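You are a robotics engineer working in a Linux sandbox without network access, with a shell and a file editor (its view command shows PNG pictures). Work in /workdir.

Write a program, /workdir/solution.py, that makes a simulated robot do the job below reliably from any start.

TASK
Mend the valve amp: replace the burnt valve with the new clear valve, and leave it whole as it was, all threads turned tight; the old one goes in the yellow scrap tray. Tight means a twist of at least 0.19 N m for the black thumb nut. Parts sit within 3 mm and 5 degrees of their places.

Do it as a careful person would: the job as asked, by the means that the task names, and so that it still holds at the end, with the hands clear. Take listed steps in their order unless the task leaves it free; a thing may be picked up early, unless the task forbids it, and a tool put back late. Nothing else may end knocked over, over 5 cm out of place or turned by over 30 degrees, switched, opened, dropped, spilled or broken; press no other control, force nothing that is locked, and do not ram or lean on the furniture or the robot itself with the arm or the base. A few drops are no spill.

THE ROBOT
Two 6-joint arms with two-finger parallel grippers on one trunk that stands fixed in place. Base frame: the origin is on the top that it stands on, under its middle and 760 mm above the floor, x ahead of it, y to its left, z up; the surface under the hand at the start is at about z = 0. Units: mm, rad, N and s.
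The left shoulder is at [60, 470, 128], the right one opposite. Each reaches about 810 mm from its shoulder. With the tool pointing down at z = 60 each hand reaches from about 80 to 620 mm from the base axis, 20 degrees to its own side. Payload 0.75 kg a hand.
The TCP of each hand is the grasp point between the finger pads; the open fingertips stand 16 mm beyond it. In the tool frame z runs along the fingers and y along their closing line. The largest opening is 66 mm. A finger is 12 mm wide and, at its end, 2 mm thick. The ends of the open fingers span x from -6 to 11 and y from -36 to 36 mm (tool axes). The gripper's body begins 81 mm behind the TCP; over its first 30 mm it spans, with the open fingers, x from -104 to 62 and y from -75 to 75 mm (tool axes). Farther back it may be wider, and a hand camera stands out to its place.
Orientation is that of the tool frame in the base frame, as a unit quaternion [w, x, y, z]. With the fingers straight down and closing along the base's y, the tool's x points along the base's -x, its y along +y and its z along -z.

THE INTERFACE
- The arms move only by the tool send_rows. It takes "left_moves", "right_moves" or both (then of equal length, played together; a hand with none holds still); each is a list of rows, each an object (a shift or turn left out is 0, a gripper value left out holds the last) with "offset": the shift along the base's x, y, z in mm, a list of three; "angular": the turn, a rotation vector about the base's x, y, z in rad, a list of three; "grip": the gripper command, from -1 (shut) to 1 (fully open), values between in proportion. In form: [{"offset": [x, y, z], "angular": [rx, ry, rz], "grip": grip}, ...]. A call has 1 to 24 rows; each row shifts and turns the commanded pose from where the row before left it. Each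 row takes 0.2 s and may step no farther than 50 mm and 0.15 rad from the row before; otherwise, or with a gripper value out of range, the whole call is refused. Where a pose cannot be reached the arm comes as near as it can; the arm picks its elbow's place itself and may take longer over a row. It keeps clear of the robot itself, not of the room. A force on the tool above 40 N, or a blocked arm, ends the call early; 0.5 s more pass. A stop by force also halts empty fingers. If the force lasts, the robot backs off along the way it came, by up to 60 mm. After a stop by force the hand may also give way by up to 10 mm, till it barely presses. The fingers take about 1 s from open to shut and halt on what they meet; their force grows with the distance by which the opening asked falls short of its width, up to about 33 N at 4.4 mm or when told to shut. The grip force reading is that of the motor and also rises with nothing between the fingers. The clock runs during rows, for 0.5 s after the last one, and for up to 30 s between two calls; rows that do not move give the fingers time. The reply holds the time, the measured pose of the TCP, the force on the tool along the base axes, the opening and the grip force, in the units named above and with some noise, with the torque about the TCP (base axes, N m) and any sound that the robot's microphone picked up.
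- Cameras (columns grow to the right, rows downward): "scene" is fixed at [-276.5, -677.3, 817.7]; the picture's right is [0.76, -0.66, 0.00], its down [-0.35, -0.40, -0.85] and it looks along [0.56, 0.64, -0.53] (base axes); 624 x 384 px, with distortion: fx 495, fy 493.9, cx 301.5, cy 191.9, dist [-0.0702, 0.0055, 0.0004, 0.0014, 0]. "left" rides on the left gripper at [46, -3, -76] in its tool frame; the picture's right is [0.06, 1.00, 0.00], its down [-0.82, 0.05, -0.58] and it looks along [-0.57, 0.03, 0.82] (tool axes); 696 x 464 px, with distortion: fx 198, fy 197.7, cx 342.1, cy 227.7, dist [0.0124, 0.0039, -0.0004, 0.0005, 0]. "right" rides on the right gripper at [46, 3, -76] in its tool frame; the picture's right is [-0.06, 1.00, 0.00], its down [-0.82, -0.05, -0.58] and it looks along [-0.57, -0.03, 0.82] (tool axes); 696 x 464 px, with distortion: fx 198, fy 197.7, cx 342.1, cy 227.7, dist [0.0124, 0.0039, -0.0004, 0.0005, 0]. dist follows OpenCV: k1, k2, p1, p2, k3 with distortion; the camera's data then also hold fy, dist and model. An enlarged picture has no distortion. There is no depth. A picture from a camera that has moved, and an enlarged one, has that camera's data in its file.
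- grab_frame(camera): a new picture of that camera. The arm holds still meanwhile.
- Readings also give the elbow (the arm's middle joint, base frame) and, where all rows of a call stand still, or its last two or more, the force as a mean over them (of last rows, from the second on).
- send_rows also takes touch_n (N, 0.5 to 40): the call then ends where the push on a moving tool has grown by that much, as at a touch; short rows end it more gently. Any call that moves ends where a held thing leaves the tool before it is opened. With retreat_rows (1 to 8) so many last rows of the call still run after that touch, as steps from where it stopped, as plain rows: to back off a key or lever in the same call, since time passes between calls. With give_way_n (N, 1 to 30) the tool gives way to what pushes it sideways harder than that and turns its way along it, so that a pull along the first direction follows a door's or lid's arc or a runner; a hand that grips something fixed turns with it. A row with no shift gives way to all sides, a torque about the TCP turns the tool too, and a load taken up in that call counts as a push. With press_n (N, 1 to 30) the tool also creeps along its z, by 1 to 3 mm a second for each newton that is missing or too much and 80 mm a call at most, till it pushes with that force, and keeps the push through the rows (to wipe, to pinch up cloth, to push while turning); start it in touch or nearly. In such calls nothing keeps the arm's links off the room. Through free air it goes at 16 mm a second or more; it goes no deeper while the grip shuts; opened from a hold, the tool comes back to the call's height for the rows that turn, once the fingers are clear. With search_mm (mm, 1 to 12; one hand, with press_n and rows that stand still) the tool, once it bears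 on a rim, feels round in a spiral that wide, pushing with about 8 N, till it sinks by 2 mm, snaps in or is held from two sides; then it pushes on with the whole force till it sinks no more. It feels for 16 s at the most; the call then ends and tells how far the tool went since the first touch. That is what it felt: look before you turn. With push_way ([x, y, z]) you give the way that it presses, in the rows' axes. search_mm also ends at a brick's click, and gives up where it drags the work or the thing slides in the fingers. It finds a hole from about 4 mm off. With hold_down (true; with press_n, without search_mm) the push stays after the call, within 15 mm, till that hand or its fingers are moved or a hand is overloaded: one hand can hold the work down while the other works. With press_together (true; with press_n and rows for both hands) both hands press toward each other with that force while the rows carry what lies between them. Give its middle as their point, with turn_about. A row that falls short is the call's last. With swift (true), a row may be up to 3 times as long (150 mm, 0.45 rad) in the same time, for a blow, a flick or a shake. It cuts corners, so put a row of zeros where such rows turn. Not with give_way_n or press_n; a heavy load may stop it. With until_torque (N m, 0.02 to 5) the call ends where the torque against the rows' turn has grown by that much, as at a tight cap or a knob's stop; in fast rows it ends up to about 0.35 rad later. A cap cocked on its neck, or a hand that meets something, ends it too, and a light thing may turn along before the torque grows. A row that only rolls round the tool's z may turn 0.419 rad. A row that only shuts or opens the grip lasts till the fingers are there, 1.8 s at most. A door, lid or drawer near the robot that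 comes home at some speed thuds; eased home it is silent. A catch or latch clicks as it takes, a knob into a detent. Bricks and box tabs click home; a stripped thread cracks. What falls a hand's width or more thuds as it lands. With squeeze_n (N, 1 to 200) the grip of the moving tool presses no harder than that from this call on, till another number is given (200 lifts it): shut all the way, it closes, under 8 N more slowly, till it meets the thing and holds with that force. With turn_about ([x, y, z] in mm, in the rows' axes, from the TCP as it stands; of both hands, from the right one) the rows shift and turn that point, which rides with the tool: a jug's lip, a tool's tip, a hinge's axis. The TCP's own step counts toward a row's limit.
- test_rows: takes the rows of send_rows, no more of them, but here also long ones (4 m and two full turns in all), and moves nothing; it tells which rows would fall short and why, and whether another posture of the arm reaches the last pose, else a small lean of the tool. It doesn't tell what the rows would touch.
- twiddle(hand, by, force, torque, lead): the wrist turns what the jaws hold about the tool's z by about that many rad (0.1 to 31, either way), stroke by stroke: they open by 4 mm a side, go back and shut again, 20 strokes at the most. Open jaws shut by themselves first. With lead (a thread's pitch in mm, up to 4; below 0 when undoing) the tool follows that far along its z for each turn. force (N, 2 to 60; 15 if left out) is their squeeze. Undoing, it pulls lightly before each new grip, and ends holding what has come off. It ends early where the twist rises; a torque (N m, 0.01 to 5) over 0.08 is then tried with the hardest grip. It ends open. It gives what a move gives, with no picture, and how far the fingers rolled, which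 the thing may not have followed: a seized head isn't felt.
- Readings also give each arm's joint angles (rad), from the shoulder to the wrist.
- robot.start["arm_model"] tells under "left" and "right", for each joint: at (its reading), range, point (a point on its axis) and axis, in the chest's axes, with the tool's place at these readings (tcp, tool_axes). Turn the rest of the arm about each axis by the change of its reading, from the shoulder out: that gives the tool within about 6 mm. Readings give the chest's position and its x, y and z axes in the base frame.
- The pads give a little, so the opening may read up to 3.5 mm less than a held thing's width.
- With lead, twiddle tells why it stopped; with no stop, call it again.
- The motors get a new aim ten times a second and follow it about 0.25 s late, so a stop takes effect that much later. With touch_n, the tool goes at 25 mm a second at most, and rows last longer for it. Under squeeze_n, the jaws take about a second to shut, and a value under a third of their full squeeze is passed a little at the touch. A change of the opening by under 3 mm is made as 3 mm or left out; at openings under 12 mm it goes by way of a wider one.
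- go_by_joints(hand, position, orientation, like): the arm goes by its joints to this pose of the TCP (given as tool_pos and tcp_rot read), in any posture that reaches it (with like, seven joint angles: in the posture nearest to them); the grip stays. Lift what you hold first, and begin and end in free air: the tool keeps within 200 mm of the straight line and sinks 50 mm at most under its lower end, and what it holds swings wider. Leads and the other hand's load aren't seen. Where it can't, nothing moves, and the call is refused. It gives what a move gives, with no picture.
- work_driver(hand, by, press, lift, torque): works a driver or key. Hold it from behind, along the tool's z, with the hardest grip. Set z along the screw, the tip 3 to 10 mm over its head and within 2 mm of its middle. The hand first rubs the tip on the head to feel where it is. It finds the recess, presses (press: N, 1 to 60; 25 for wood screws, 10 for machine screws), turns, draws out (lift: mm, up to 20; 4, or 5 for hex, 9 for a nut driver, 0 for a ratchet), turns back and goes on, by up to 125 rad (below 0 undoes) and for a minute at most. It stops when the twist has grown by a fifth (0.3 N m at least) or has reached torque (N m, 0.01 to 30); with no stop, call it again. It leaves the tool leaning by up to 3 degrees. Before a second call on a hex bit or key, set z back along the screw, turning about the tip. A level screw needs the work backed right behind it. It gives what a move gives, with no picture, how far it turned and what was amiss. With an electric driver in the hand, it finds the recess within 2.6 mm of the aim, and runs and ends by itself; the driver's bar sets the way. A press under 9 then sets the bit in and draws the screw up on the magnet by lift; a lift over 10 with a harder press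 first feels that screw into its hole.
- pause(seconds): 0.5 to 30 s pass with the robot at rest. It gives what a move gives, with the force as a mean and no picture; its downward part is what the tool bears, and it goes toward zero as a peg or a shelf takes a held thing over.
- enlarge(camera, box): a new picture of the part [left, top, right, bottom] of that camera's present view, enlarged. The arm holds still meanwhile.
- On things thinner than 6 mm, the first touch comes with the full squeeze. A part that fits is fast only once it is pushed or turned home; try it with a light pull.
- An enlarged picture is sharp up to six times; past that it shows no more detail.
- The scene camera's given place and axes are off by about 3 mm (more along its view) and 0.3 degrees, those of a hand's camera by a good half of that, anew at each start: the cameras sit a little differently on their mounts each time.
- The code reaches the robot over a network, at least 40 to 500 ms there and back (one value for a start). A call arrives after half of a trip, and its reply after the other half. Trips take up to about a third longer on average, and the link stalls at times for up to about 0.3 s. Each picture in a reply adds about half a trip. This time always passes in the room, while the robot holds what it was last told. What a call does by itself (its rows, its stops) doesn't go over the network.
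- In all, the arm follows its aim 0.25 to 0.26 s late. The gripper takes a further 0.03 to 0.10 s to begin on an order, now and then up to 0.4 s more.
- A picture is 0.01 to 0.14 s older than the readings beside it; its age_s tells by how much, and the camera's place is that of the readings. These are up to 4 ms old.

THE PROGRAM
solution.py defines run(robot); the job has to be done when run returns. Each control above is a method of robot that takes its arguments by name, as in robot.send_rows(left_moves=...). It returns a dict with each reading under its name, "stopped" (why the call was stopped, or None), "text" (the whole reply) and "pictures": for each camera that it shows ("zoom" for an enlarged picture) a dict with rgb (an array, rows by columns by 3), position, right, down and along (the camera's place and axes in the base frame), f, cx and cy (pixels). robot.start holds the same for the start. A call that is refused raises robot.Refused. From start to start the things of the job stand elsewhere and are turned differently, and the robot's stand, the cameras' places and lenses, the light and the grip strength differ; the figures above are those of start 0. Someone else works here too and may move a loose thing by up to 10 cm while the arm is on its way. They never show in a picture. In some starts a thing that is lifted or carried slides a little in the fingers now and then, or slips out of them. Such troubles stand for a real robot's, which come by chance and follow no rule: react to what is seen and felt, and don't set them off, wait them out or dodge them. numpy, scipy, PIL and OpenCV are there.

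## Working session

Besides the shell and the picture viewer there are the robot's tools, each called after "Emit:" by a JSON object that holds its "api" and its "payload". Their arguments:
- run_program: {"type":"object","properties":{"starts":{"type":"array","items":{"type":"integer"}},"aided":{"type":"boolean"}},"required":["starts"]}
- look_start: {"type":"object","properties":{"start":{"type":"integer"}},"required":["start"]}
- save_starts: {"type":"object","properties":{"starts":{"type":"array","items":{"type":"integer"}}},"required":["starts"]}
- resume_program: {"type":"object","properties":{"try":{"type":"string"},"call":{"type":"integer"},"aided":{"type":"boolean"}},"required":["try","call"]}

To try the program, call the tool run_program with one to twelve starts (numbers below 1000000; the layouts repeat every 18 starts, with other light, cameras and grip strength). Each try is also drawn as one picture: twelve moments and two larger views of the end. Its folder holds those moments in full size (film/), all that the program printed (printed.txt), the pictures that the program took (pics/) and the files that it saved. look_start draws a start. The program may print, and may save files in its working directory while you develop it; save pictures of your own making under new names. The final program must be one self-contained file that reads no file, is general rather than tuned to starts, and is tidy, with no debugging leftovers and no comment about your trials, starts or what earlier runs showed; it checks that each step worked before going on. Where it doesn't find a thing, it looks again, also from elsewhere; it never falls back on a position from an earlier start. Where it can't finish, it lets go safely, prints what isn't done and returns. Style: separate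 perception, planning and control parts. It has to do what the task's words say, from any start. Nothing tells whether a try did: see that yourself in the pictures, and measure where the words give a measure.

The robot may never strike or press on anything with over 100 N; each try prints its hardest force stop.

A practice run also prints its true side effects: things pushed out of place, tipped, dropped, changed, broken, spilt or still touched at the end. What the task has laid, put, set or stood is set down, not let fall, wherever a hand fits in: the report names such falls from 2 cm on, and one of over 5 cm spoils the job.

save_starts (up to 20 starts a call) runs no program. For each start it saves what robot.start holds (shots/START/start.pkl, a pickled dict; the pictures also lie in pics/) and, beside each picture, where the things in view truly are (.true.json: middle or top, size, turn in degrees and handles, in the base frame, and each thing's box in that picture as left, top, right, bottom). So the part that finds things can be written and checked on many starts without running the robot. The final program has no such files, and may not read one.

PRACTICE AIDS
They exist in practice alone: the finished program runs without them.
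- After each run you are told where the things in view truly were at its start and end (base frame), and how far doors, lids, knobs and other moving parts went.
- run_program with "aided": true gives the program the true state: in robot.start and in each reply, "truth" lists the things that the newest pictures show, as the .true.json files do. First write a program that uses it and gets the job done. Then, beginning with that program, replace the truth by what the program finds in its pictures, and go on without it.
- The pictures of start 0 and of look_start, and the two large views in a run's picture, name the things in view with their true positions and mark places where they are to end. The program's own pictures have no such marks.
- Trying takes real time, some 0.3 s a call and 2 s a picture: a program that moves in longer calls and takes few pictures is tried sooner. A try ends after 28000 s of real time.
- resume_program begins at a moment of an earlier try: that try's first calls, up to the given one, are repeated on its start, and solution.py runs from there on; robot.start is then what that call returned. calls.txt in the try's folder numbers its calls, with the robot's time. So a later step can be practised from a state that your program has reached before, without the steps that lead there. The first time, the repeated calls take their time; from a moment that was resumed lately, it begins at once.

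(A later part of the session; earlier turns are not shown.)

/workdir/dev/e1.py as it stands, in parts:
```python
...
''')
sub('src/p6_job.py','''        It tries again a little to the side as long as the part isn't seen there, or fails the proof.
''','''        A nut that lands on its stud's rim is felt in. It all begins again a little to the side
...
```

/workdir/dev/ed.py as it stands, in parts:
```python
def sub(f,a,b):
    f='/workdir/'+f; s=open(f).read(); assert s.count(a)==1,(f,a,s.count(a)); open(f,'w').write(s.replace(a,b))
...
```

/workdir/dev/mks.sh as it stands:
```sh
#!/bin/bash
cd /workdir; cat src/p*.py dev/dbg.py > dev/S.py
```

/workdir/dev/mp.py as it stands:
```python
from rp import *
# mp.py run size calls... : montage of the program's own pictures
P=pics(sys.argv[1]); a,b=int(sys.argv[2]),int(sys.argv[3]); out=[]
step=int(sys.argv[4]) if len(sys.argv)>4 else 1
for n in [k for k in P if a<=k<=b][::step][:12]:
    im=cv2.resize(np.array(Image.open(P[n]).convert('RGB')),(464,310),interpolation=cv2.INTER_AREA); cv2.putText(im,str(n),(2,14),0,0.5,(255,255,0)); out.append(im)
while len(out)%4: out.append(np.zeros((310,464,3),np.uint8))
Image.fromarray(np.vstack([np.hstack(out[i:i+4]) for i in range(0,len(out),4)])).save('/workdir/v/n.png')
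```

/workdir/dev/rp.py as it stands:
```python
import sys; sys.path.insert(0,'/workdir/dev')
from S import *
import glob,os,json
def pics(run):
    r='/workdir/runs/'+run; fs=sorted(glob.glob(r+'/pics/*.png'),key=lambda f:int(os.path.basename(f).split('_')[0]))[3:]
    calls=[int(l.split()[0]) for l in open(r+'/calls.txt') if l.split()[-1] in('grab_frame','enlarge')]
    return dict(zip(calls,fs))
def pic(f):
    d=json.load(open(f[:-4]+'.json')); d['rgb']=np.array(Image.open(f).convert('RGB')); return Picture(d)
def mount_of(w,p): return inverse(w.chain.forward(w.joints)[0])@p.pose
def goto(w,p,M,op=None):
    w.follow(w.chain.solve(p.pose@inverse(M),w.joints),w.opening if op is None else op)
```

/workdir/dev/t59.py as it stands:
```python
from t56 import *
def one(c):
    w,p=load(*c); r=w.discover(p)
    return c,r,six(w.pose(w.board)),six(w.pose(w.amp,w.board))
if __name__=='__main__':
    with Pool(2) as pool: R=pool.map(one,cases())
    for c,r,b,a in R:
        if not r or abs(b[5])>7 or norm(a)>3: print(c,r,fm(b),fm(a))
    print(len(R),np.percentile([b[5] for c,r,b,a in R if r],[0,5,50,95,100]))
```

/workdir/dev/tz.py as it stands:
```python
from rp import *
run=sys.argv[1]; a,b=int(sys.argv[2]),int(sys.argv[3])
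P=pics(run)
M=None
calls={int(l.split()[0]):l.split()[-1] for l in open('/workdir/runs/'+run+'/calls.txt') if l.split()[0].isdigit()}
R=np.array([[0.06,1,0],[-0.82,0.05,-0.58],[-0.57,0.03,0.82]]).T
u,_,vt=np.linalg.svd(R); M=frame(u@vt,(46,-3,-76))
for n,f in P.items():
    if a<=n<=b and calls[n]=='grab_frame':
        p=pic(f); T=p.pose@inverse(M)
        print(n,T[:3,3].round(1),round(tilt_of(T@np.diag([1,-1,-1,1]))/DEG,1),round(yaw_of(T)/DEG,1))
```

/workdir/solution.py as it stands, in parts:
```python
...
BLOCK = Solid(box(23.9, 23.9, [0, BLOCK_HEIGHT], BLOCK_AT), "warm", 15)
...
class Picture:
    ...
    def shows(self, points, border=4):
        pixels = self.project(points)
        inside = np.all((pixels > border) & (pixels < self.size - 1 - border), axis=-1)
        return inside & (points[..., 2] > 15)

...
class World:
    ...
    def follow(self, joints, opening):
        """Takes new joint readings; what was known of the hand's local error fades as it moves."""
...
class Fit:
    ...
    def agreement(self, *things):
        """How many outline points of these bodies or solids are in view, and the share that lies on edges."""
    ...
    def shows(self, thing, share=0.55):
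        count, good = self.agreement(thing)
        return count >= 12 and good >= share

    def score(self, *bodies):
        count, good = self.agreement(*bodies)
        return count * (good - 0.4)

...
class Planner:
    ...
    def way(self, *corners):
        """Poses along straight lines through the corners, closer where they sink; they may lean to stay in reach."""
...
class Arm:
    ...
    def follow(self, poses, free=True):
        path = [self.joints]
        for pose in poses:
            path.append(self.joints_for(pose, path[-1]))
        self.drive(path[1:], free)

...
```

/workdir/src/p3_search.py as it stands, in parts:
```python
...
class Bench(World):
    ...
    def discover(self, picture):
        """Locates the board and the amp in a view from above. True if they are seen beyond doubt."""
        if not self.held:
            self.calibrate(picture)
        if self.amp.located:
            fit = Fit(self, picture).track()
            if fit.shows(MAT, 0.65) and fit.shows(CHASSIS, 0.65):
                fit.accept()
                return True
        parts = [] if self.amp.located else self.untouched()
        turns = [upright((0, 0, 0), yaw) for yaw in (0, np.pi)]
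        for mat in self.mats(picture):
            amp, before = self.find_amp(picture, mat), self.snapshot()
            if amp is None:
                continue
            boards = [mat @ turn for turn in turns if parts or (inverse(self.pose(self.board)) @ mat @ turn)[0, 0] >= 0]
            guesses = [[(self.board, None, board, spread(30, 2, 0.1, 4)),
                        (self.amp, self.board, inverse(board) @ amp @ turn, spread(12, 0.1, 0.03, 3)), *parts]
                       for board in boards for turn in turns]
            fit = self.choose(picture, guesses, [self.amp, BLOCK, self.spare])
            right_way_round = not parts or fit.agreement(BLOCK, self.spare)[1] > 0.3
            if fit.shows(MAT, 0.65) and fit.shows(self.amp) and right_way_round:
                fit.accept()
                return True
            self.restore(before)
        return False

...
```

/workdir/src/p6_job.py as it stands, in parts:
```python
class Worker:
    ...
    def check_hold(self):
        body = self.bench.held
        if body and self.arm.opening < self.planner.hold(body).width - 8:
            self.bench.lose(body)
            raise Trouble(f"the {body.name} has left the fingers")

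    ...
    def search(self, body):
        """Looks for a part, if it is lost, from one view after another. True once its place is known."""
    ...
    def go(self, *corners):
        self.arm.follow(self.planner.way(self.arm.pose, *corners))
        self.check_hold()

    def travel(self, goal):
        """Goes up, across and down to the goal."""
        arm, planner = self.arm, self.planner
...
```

```bash
cd /workdir/dev && for s in 272 281 274 275; do echo == $s; grep -n go_by_joints ../runs/099_start$s/calls.txt | tr '\n' ';'; echo; python tz.py 099_start$s 0 900 > /tmp/tz$s.txt; python - <<E
import re
L=open('/tmp/tz$s.txt').read().splitlines()
for i,l in enumerate(L):
    z=float(re.search(r'\[(.*)\]',l)[1].split()[2])
    if z>300 and i>6: print(' | '.join(L[i-4:i+4]))
E
done
```

```text
== 272
1:1 1.8 s go_by_joints;83:83 147.1 s go_by_joints;341:341 563.6 s go_by_joints;449:449 745.4 s go_by_joints;
51 [244.5  62.9 176.3] 2.2 132.4 | 61 [243.1  64.8 176.9] 2.8 132.0 | 68 [244.6  63.8 178.7] 2.5 132.3 | 77 [244.5  59.7 224.6] 1.6 98.3 | 86 [251.3 158.  331.7] 2.3 1.1 | 87 [251.3 158.  331.7] 2.3 1.2 | 94 [227.  422.8  62.9] 2.6 -12.2 | 98 [230.7 421.2  31.4] 2.4 -13.5
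61 [243.1  64.8 176.9] 2.8 132.0 | 68 [244.6  63.8 178.7] 2.5 132.3 | 77 [244.5  59.7 224.6] 1.6 98.3 | 86 [251.3 158.  331.7] 2.3 1.1 | 87 [251.3 158.  331.7] 2.3 1.2 | 94 [227.  422.8  62.9] 2.6 -12.2 | 98 [230.7 421.2  31.4] 2.4 -13.5 | 104 [238.1 419.3  71.3] 1.1 -13.3
== 281
1:1 1.8 s go_by_joints;332:332 534.2 s go_by_joints;432:432 691.1 s go_by_joints;470:470 743.5 s go_by_joints;
417 [240.7  60.2 204.9] 0.6 -80.6 | 421 [280.4 422.   65.5] 0.4 -12.2 | 425 [278.  421.8  30.6] 0.6 -12.5 | 429 [279.2 420.7  60.7] 1.4 -12.8 | 437 [249.1 152.2 326.9] 0.3 2.8 | 438 [249.1 152.2 326.9] 0.3 2.8 | 445 [330.5 429.2  64.5] 0.7 151.1 | 449 [331.3 426.6  33. ] 0.6 151.0
421 [280.4 422.   65.5] 0.4 -12.2 | 425 [278.  421.8  30.6] 0.6 -12.5 | 429 [279.2 420.7  60.7] 1.4 -12.8 | 437 [249.1 152.2 326.9] 0.3 2.8 | 438 [249.1 152.2 326.9] 0.3 2.8 | 445 [330.5 429.2  64.5] 0.7 151.1 | 449 [331.3 426.6  33. ] 0.6 151.0 | 454 [331.7 427.   61.2] 0.3 151.0
== 274
1:1 1.8 s go_by_joints;268:268 468.2 s go_by_joints;372:372 634.1 s go_by_joints;484:484 813.5 s go_by_joints;
257 [237.7 115.8 124. ] 2.0 -76.1 | 261 [239.1 115.2 183.9] 2.6 -76.2 | 265 [259.9 336.2  63.6] 0.9 -0.7 | 266 [259.9 336.2  63.6] 0.9 -0.7 | 271 [250.8 143.6 325.5] 1.1 -1.3 | 272 [250.8 143.6 325.5] 1.1 -1.3 | 282 [158.2 273.5  60.9] 1.3 -76.2 | 285 [159.9 269.2  30.5] 0.5 -75.7
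261 [239.1 115.2 183.9] 2.6 -76.2 | 265 [259.9 336.2  63.6] 0.9 -0.7 | 266 [259.9 336.2  63.6] 0.9 -0.7 | 271 [250.8 143.6 325.5] 1.1 -1.3 | 272 [250.8 143.6 325.5] 1.1 -1.3 | 282 [158.2 273.5  60.9] 1.3 -76.2 | 285 [159.9 269.2  30.5] 0.5 -75.7 | 289 [159.8 320.5 206.2] 3.3 -76.8
== 275
1:1 1.9 s go_by_joints;332:332 562.7 s go_by_joints;423:423 717.9 s go_by_joints;459:459 769.6 s go_by_joints;
393 [234.2  55.1 177.2] 3.9 49.3 | 414 [234.8  58.5 209.9] 3.2 -39.7 | 418 [274.  416.6  65.5] 3.0 -15.2 | 420 [274.  416.6  65.5] 3.0 -15.2 | 428 [243.1 152.3 331.5] 3.2 -2.0 | 429 [243.1 152.3 331.5] 3.2 -2.0 | 434 [227.8 392.   64.1] 3.7 -17.0 | 438 [230.7 390.   31.3] 3.1 -16.4
414 [234.8  58.5 209.9] 3.2 -39.7 | 418 [274.  416.6  65.5] 3.0 -15.2 | 420 [274.  416.6  65.5] 3.0 -15.2 | 428 [243.1 152.3 331.5] 3.2 -2.0 | 429 [243.1 152.3 331.5] 3.2 -2.0 | 434 [227.8 392.   64.1] 3.7 -17.0 | 438 [230.7 390.   31.3] 3.1 -16.4 | 443 [233.1 390.3  62. ] 2.7 -16.4
```

```bash
cd /workdir/dev && python mp.py 099_start272 68 112 && cp ../v/n.png ../v/a.png && python mp.py 099_start281 421 456 && cp ../v/n.png ../v/b.png; sed -n '76,86p' ../runs/099_start272/calls.txt | tr '\n' ';'; echo; sed -n '428,438p' ../runs/099_start281/calls.txt | tr '\n' ';'; python tz.py 099_start272 68 125
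```

```text
76 134.1 s send_rows;77 134.3 s grab_frame;78 135.9 s send_rows;79 138.1 s send_rows;80 142.6 s send_rows;81 144.0 s send_rows;82 146.1 s send_rows;83 147.1 s go_by_joints;84 148.7 s send_rows;85 152.1 s send_rows;86 152.4 s grab_frame;
428 685.1 s send_rows;429 685.4 s grab_frame;430 688.4 s send_rows;431 690.0 s send_rows;432 691.1 s go_by_joints;433 692.7 s send_rows;434 694.1 s send_rows;435 695.5 s send_rows;436 698.6 s send_rows;437 699.0 s grab_frame;438 699.6 s grab_frame;68 [244.6  63.8 178.7] 2.5 132.3
77 [244.5  59.7 224.6] 1.6 98.3
86 [251.3 158.  331.7] 2.3 1.1
87 [251.3 158.  331.7] 2.3 1.2
94 [227.  422.8  62.9] 2.6 -12.2
98 [230.7 421.2  31.4] 2.4 -13.5
104 [238.1 419.3  71.3] 1.1 -13.3
106 [227.3 421.1  65.5] 2.8 -13.5
112 [228.4 421.8  66.8] 2.0 -12.7
116 [240.2 248.8 204.2] 2.4 -43.3
120 [239.9 248.6 171. ] 2.4 -43.1
125 [241.9 247.  172.4] 2.3 147.4
```

View /workdir/v/a.png

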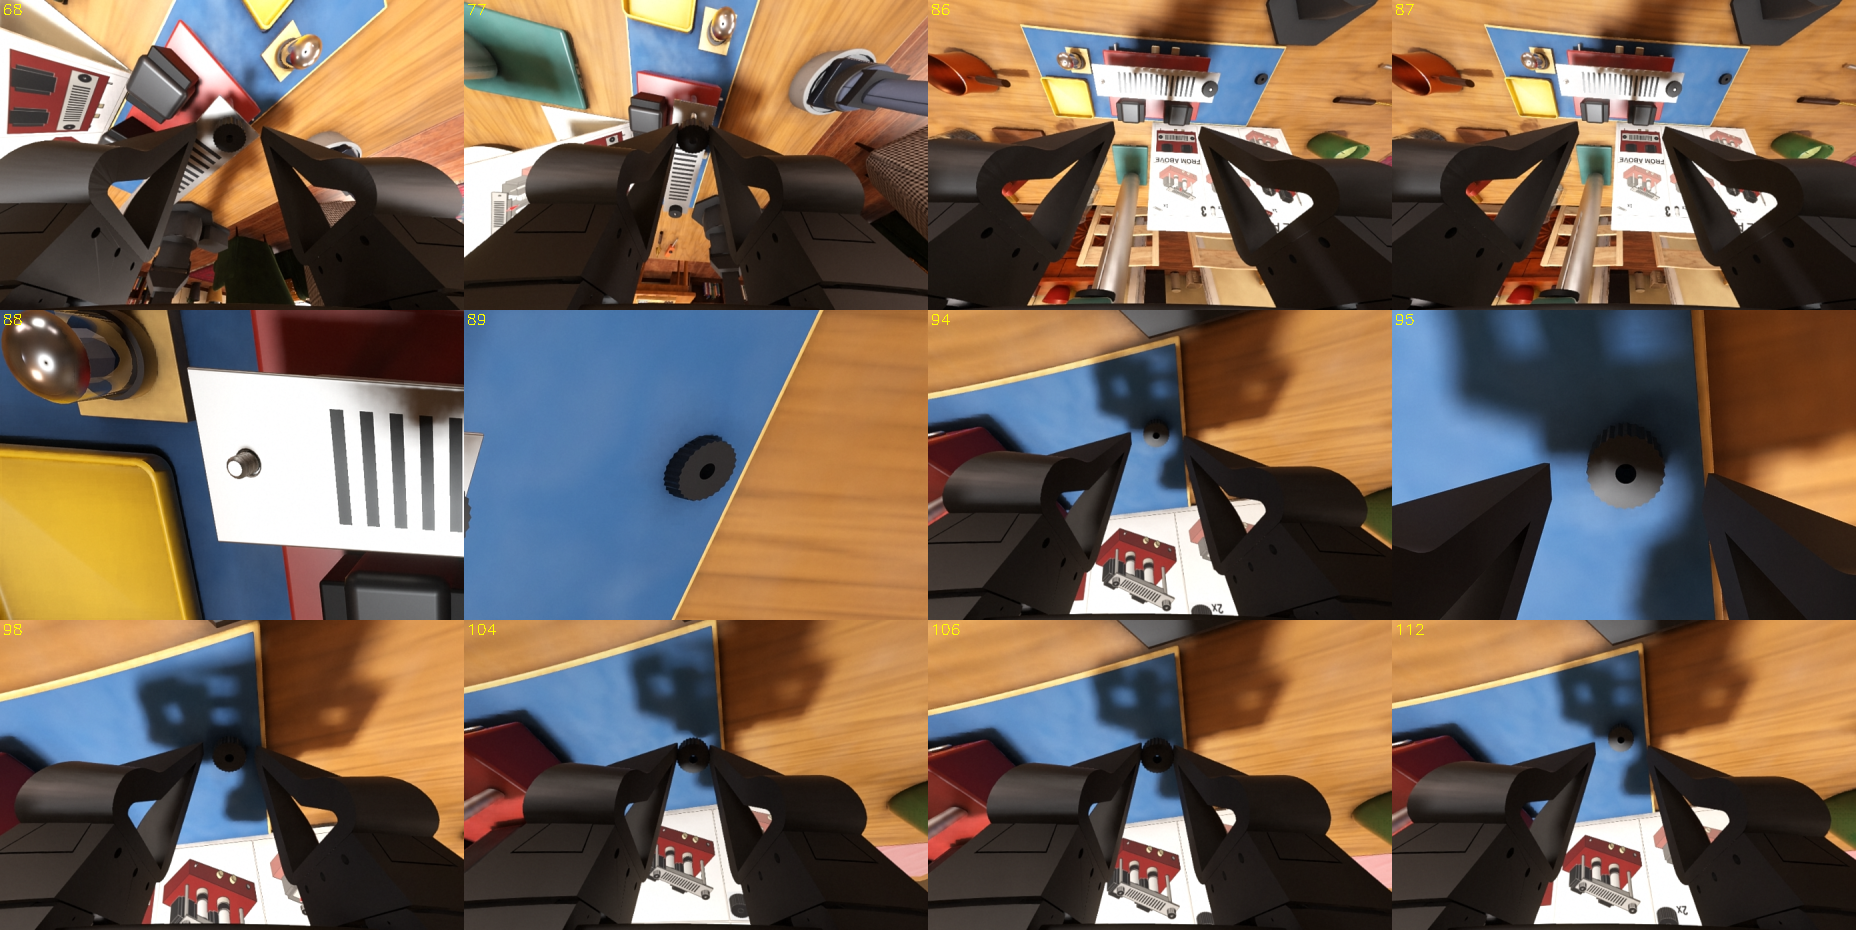

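View /workdir/v/b.png

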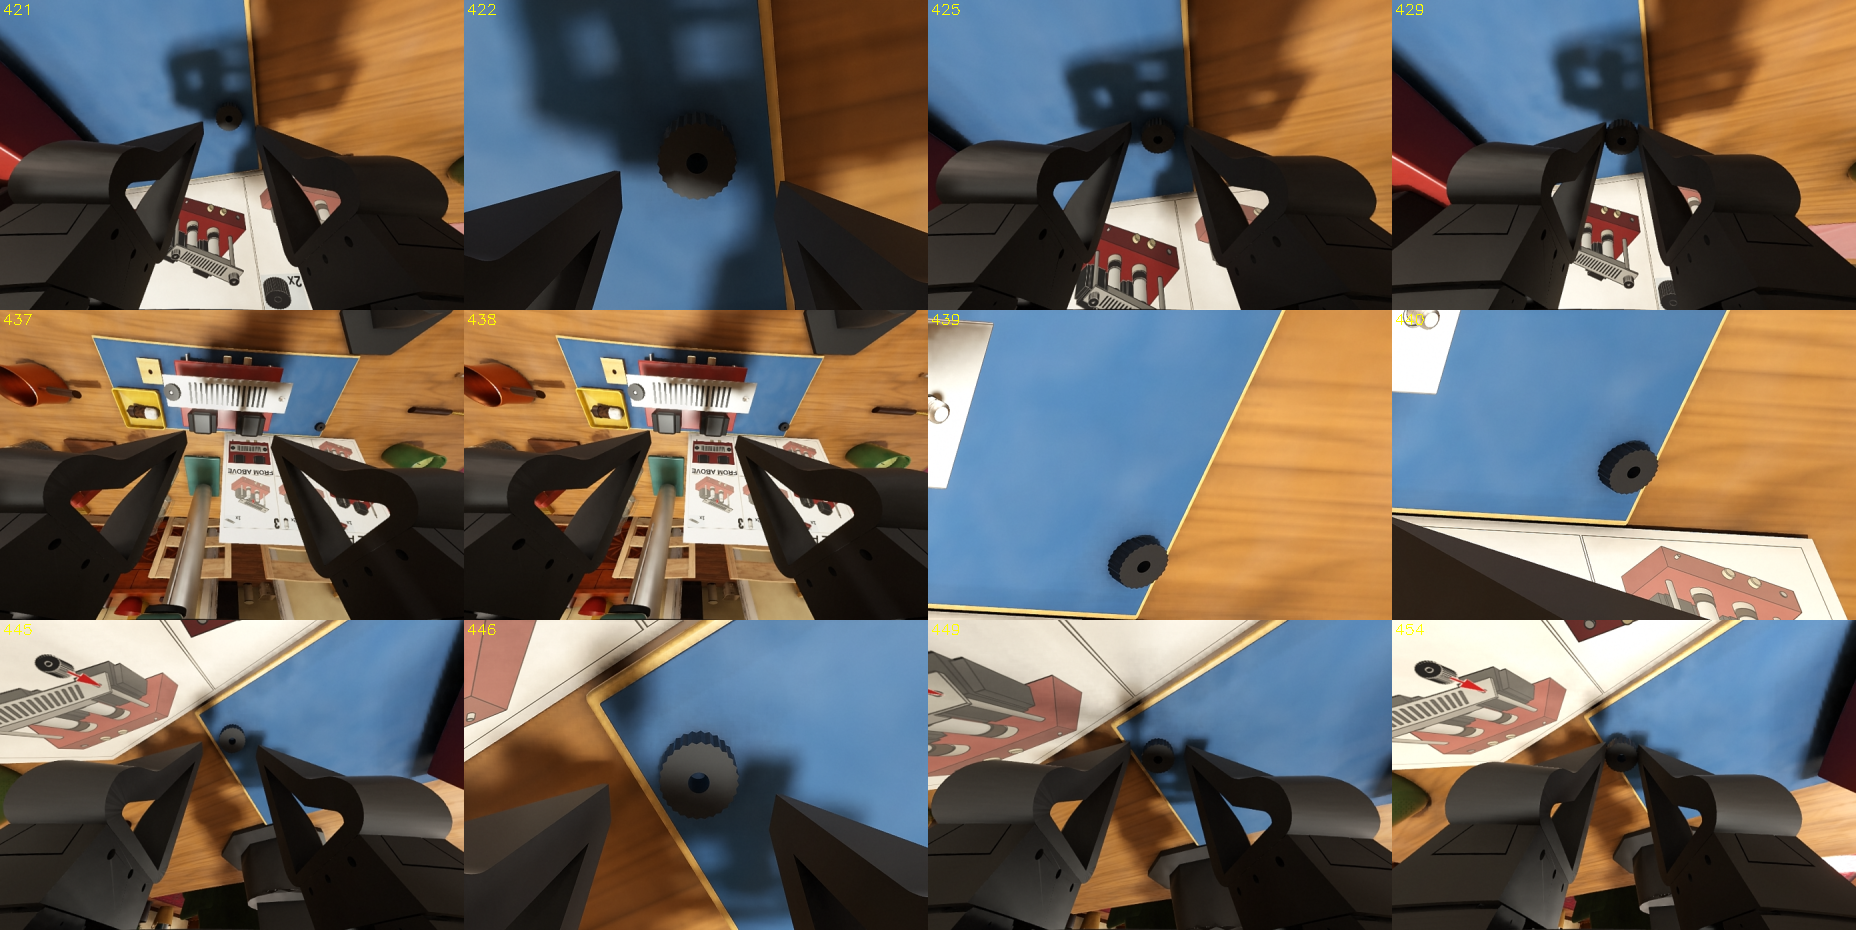

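```bash
cd /workdir/dev && python - <<'E'
from ed import *
sub('src/p6_job.py','''        self.arm.follow(self.planner.way(self.arm.pose, *corners))
        self.check_hold()
''','''        try:
            self.arm.follow(self.planner.way(self.arm.pose, *corners))
        finally:
            self.check_hold()
''')
sub('src/p3_search.py',"right_way_round = not parts or fit.agreement(BLOCK, self.spare)[1] > 0.3","right_way_round = not parts or fit.score(BLOCK) > 1 or fit.shows(self.spare, 0.35)")
E
bash mks.sh; export OMP_NUM_THREADS=1 OPENBLAS_NUM_THREADS=1; python t59.py; python mp.py 099_start274 261 292; cd ..; cat src/p*.py > solution.py; python dev/lint.py
```

```text
('098_start105', 6) False [0.0 0.0 0.0 0.0 0.0 0.0] [0.0 0.0 0.0 0.0 0.0 0.0]
('083_start240', 4) False [0.0 0.0 0.0 0.0 0.0 0.0] [0.0 0.0 0.0 0.0 0.0 0.0]
('098_start258', 8) False [0.0 0.0 0.0 0.0 0.0 0.0] [0.0 0.0 0.0 0.0 0.0 0.0]
123 [-5.45 -5.26 -0.66  5.55  6.16]
2309 lines; long: []
```

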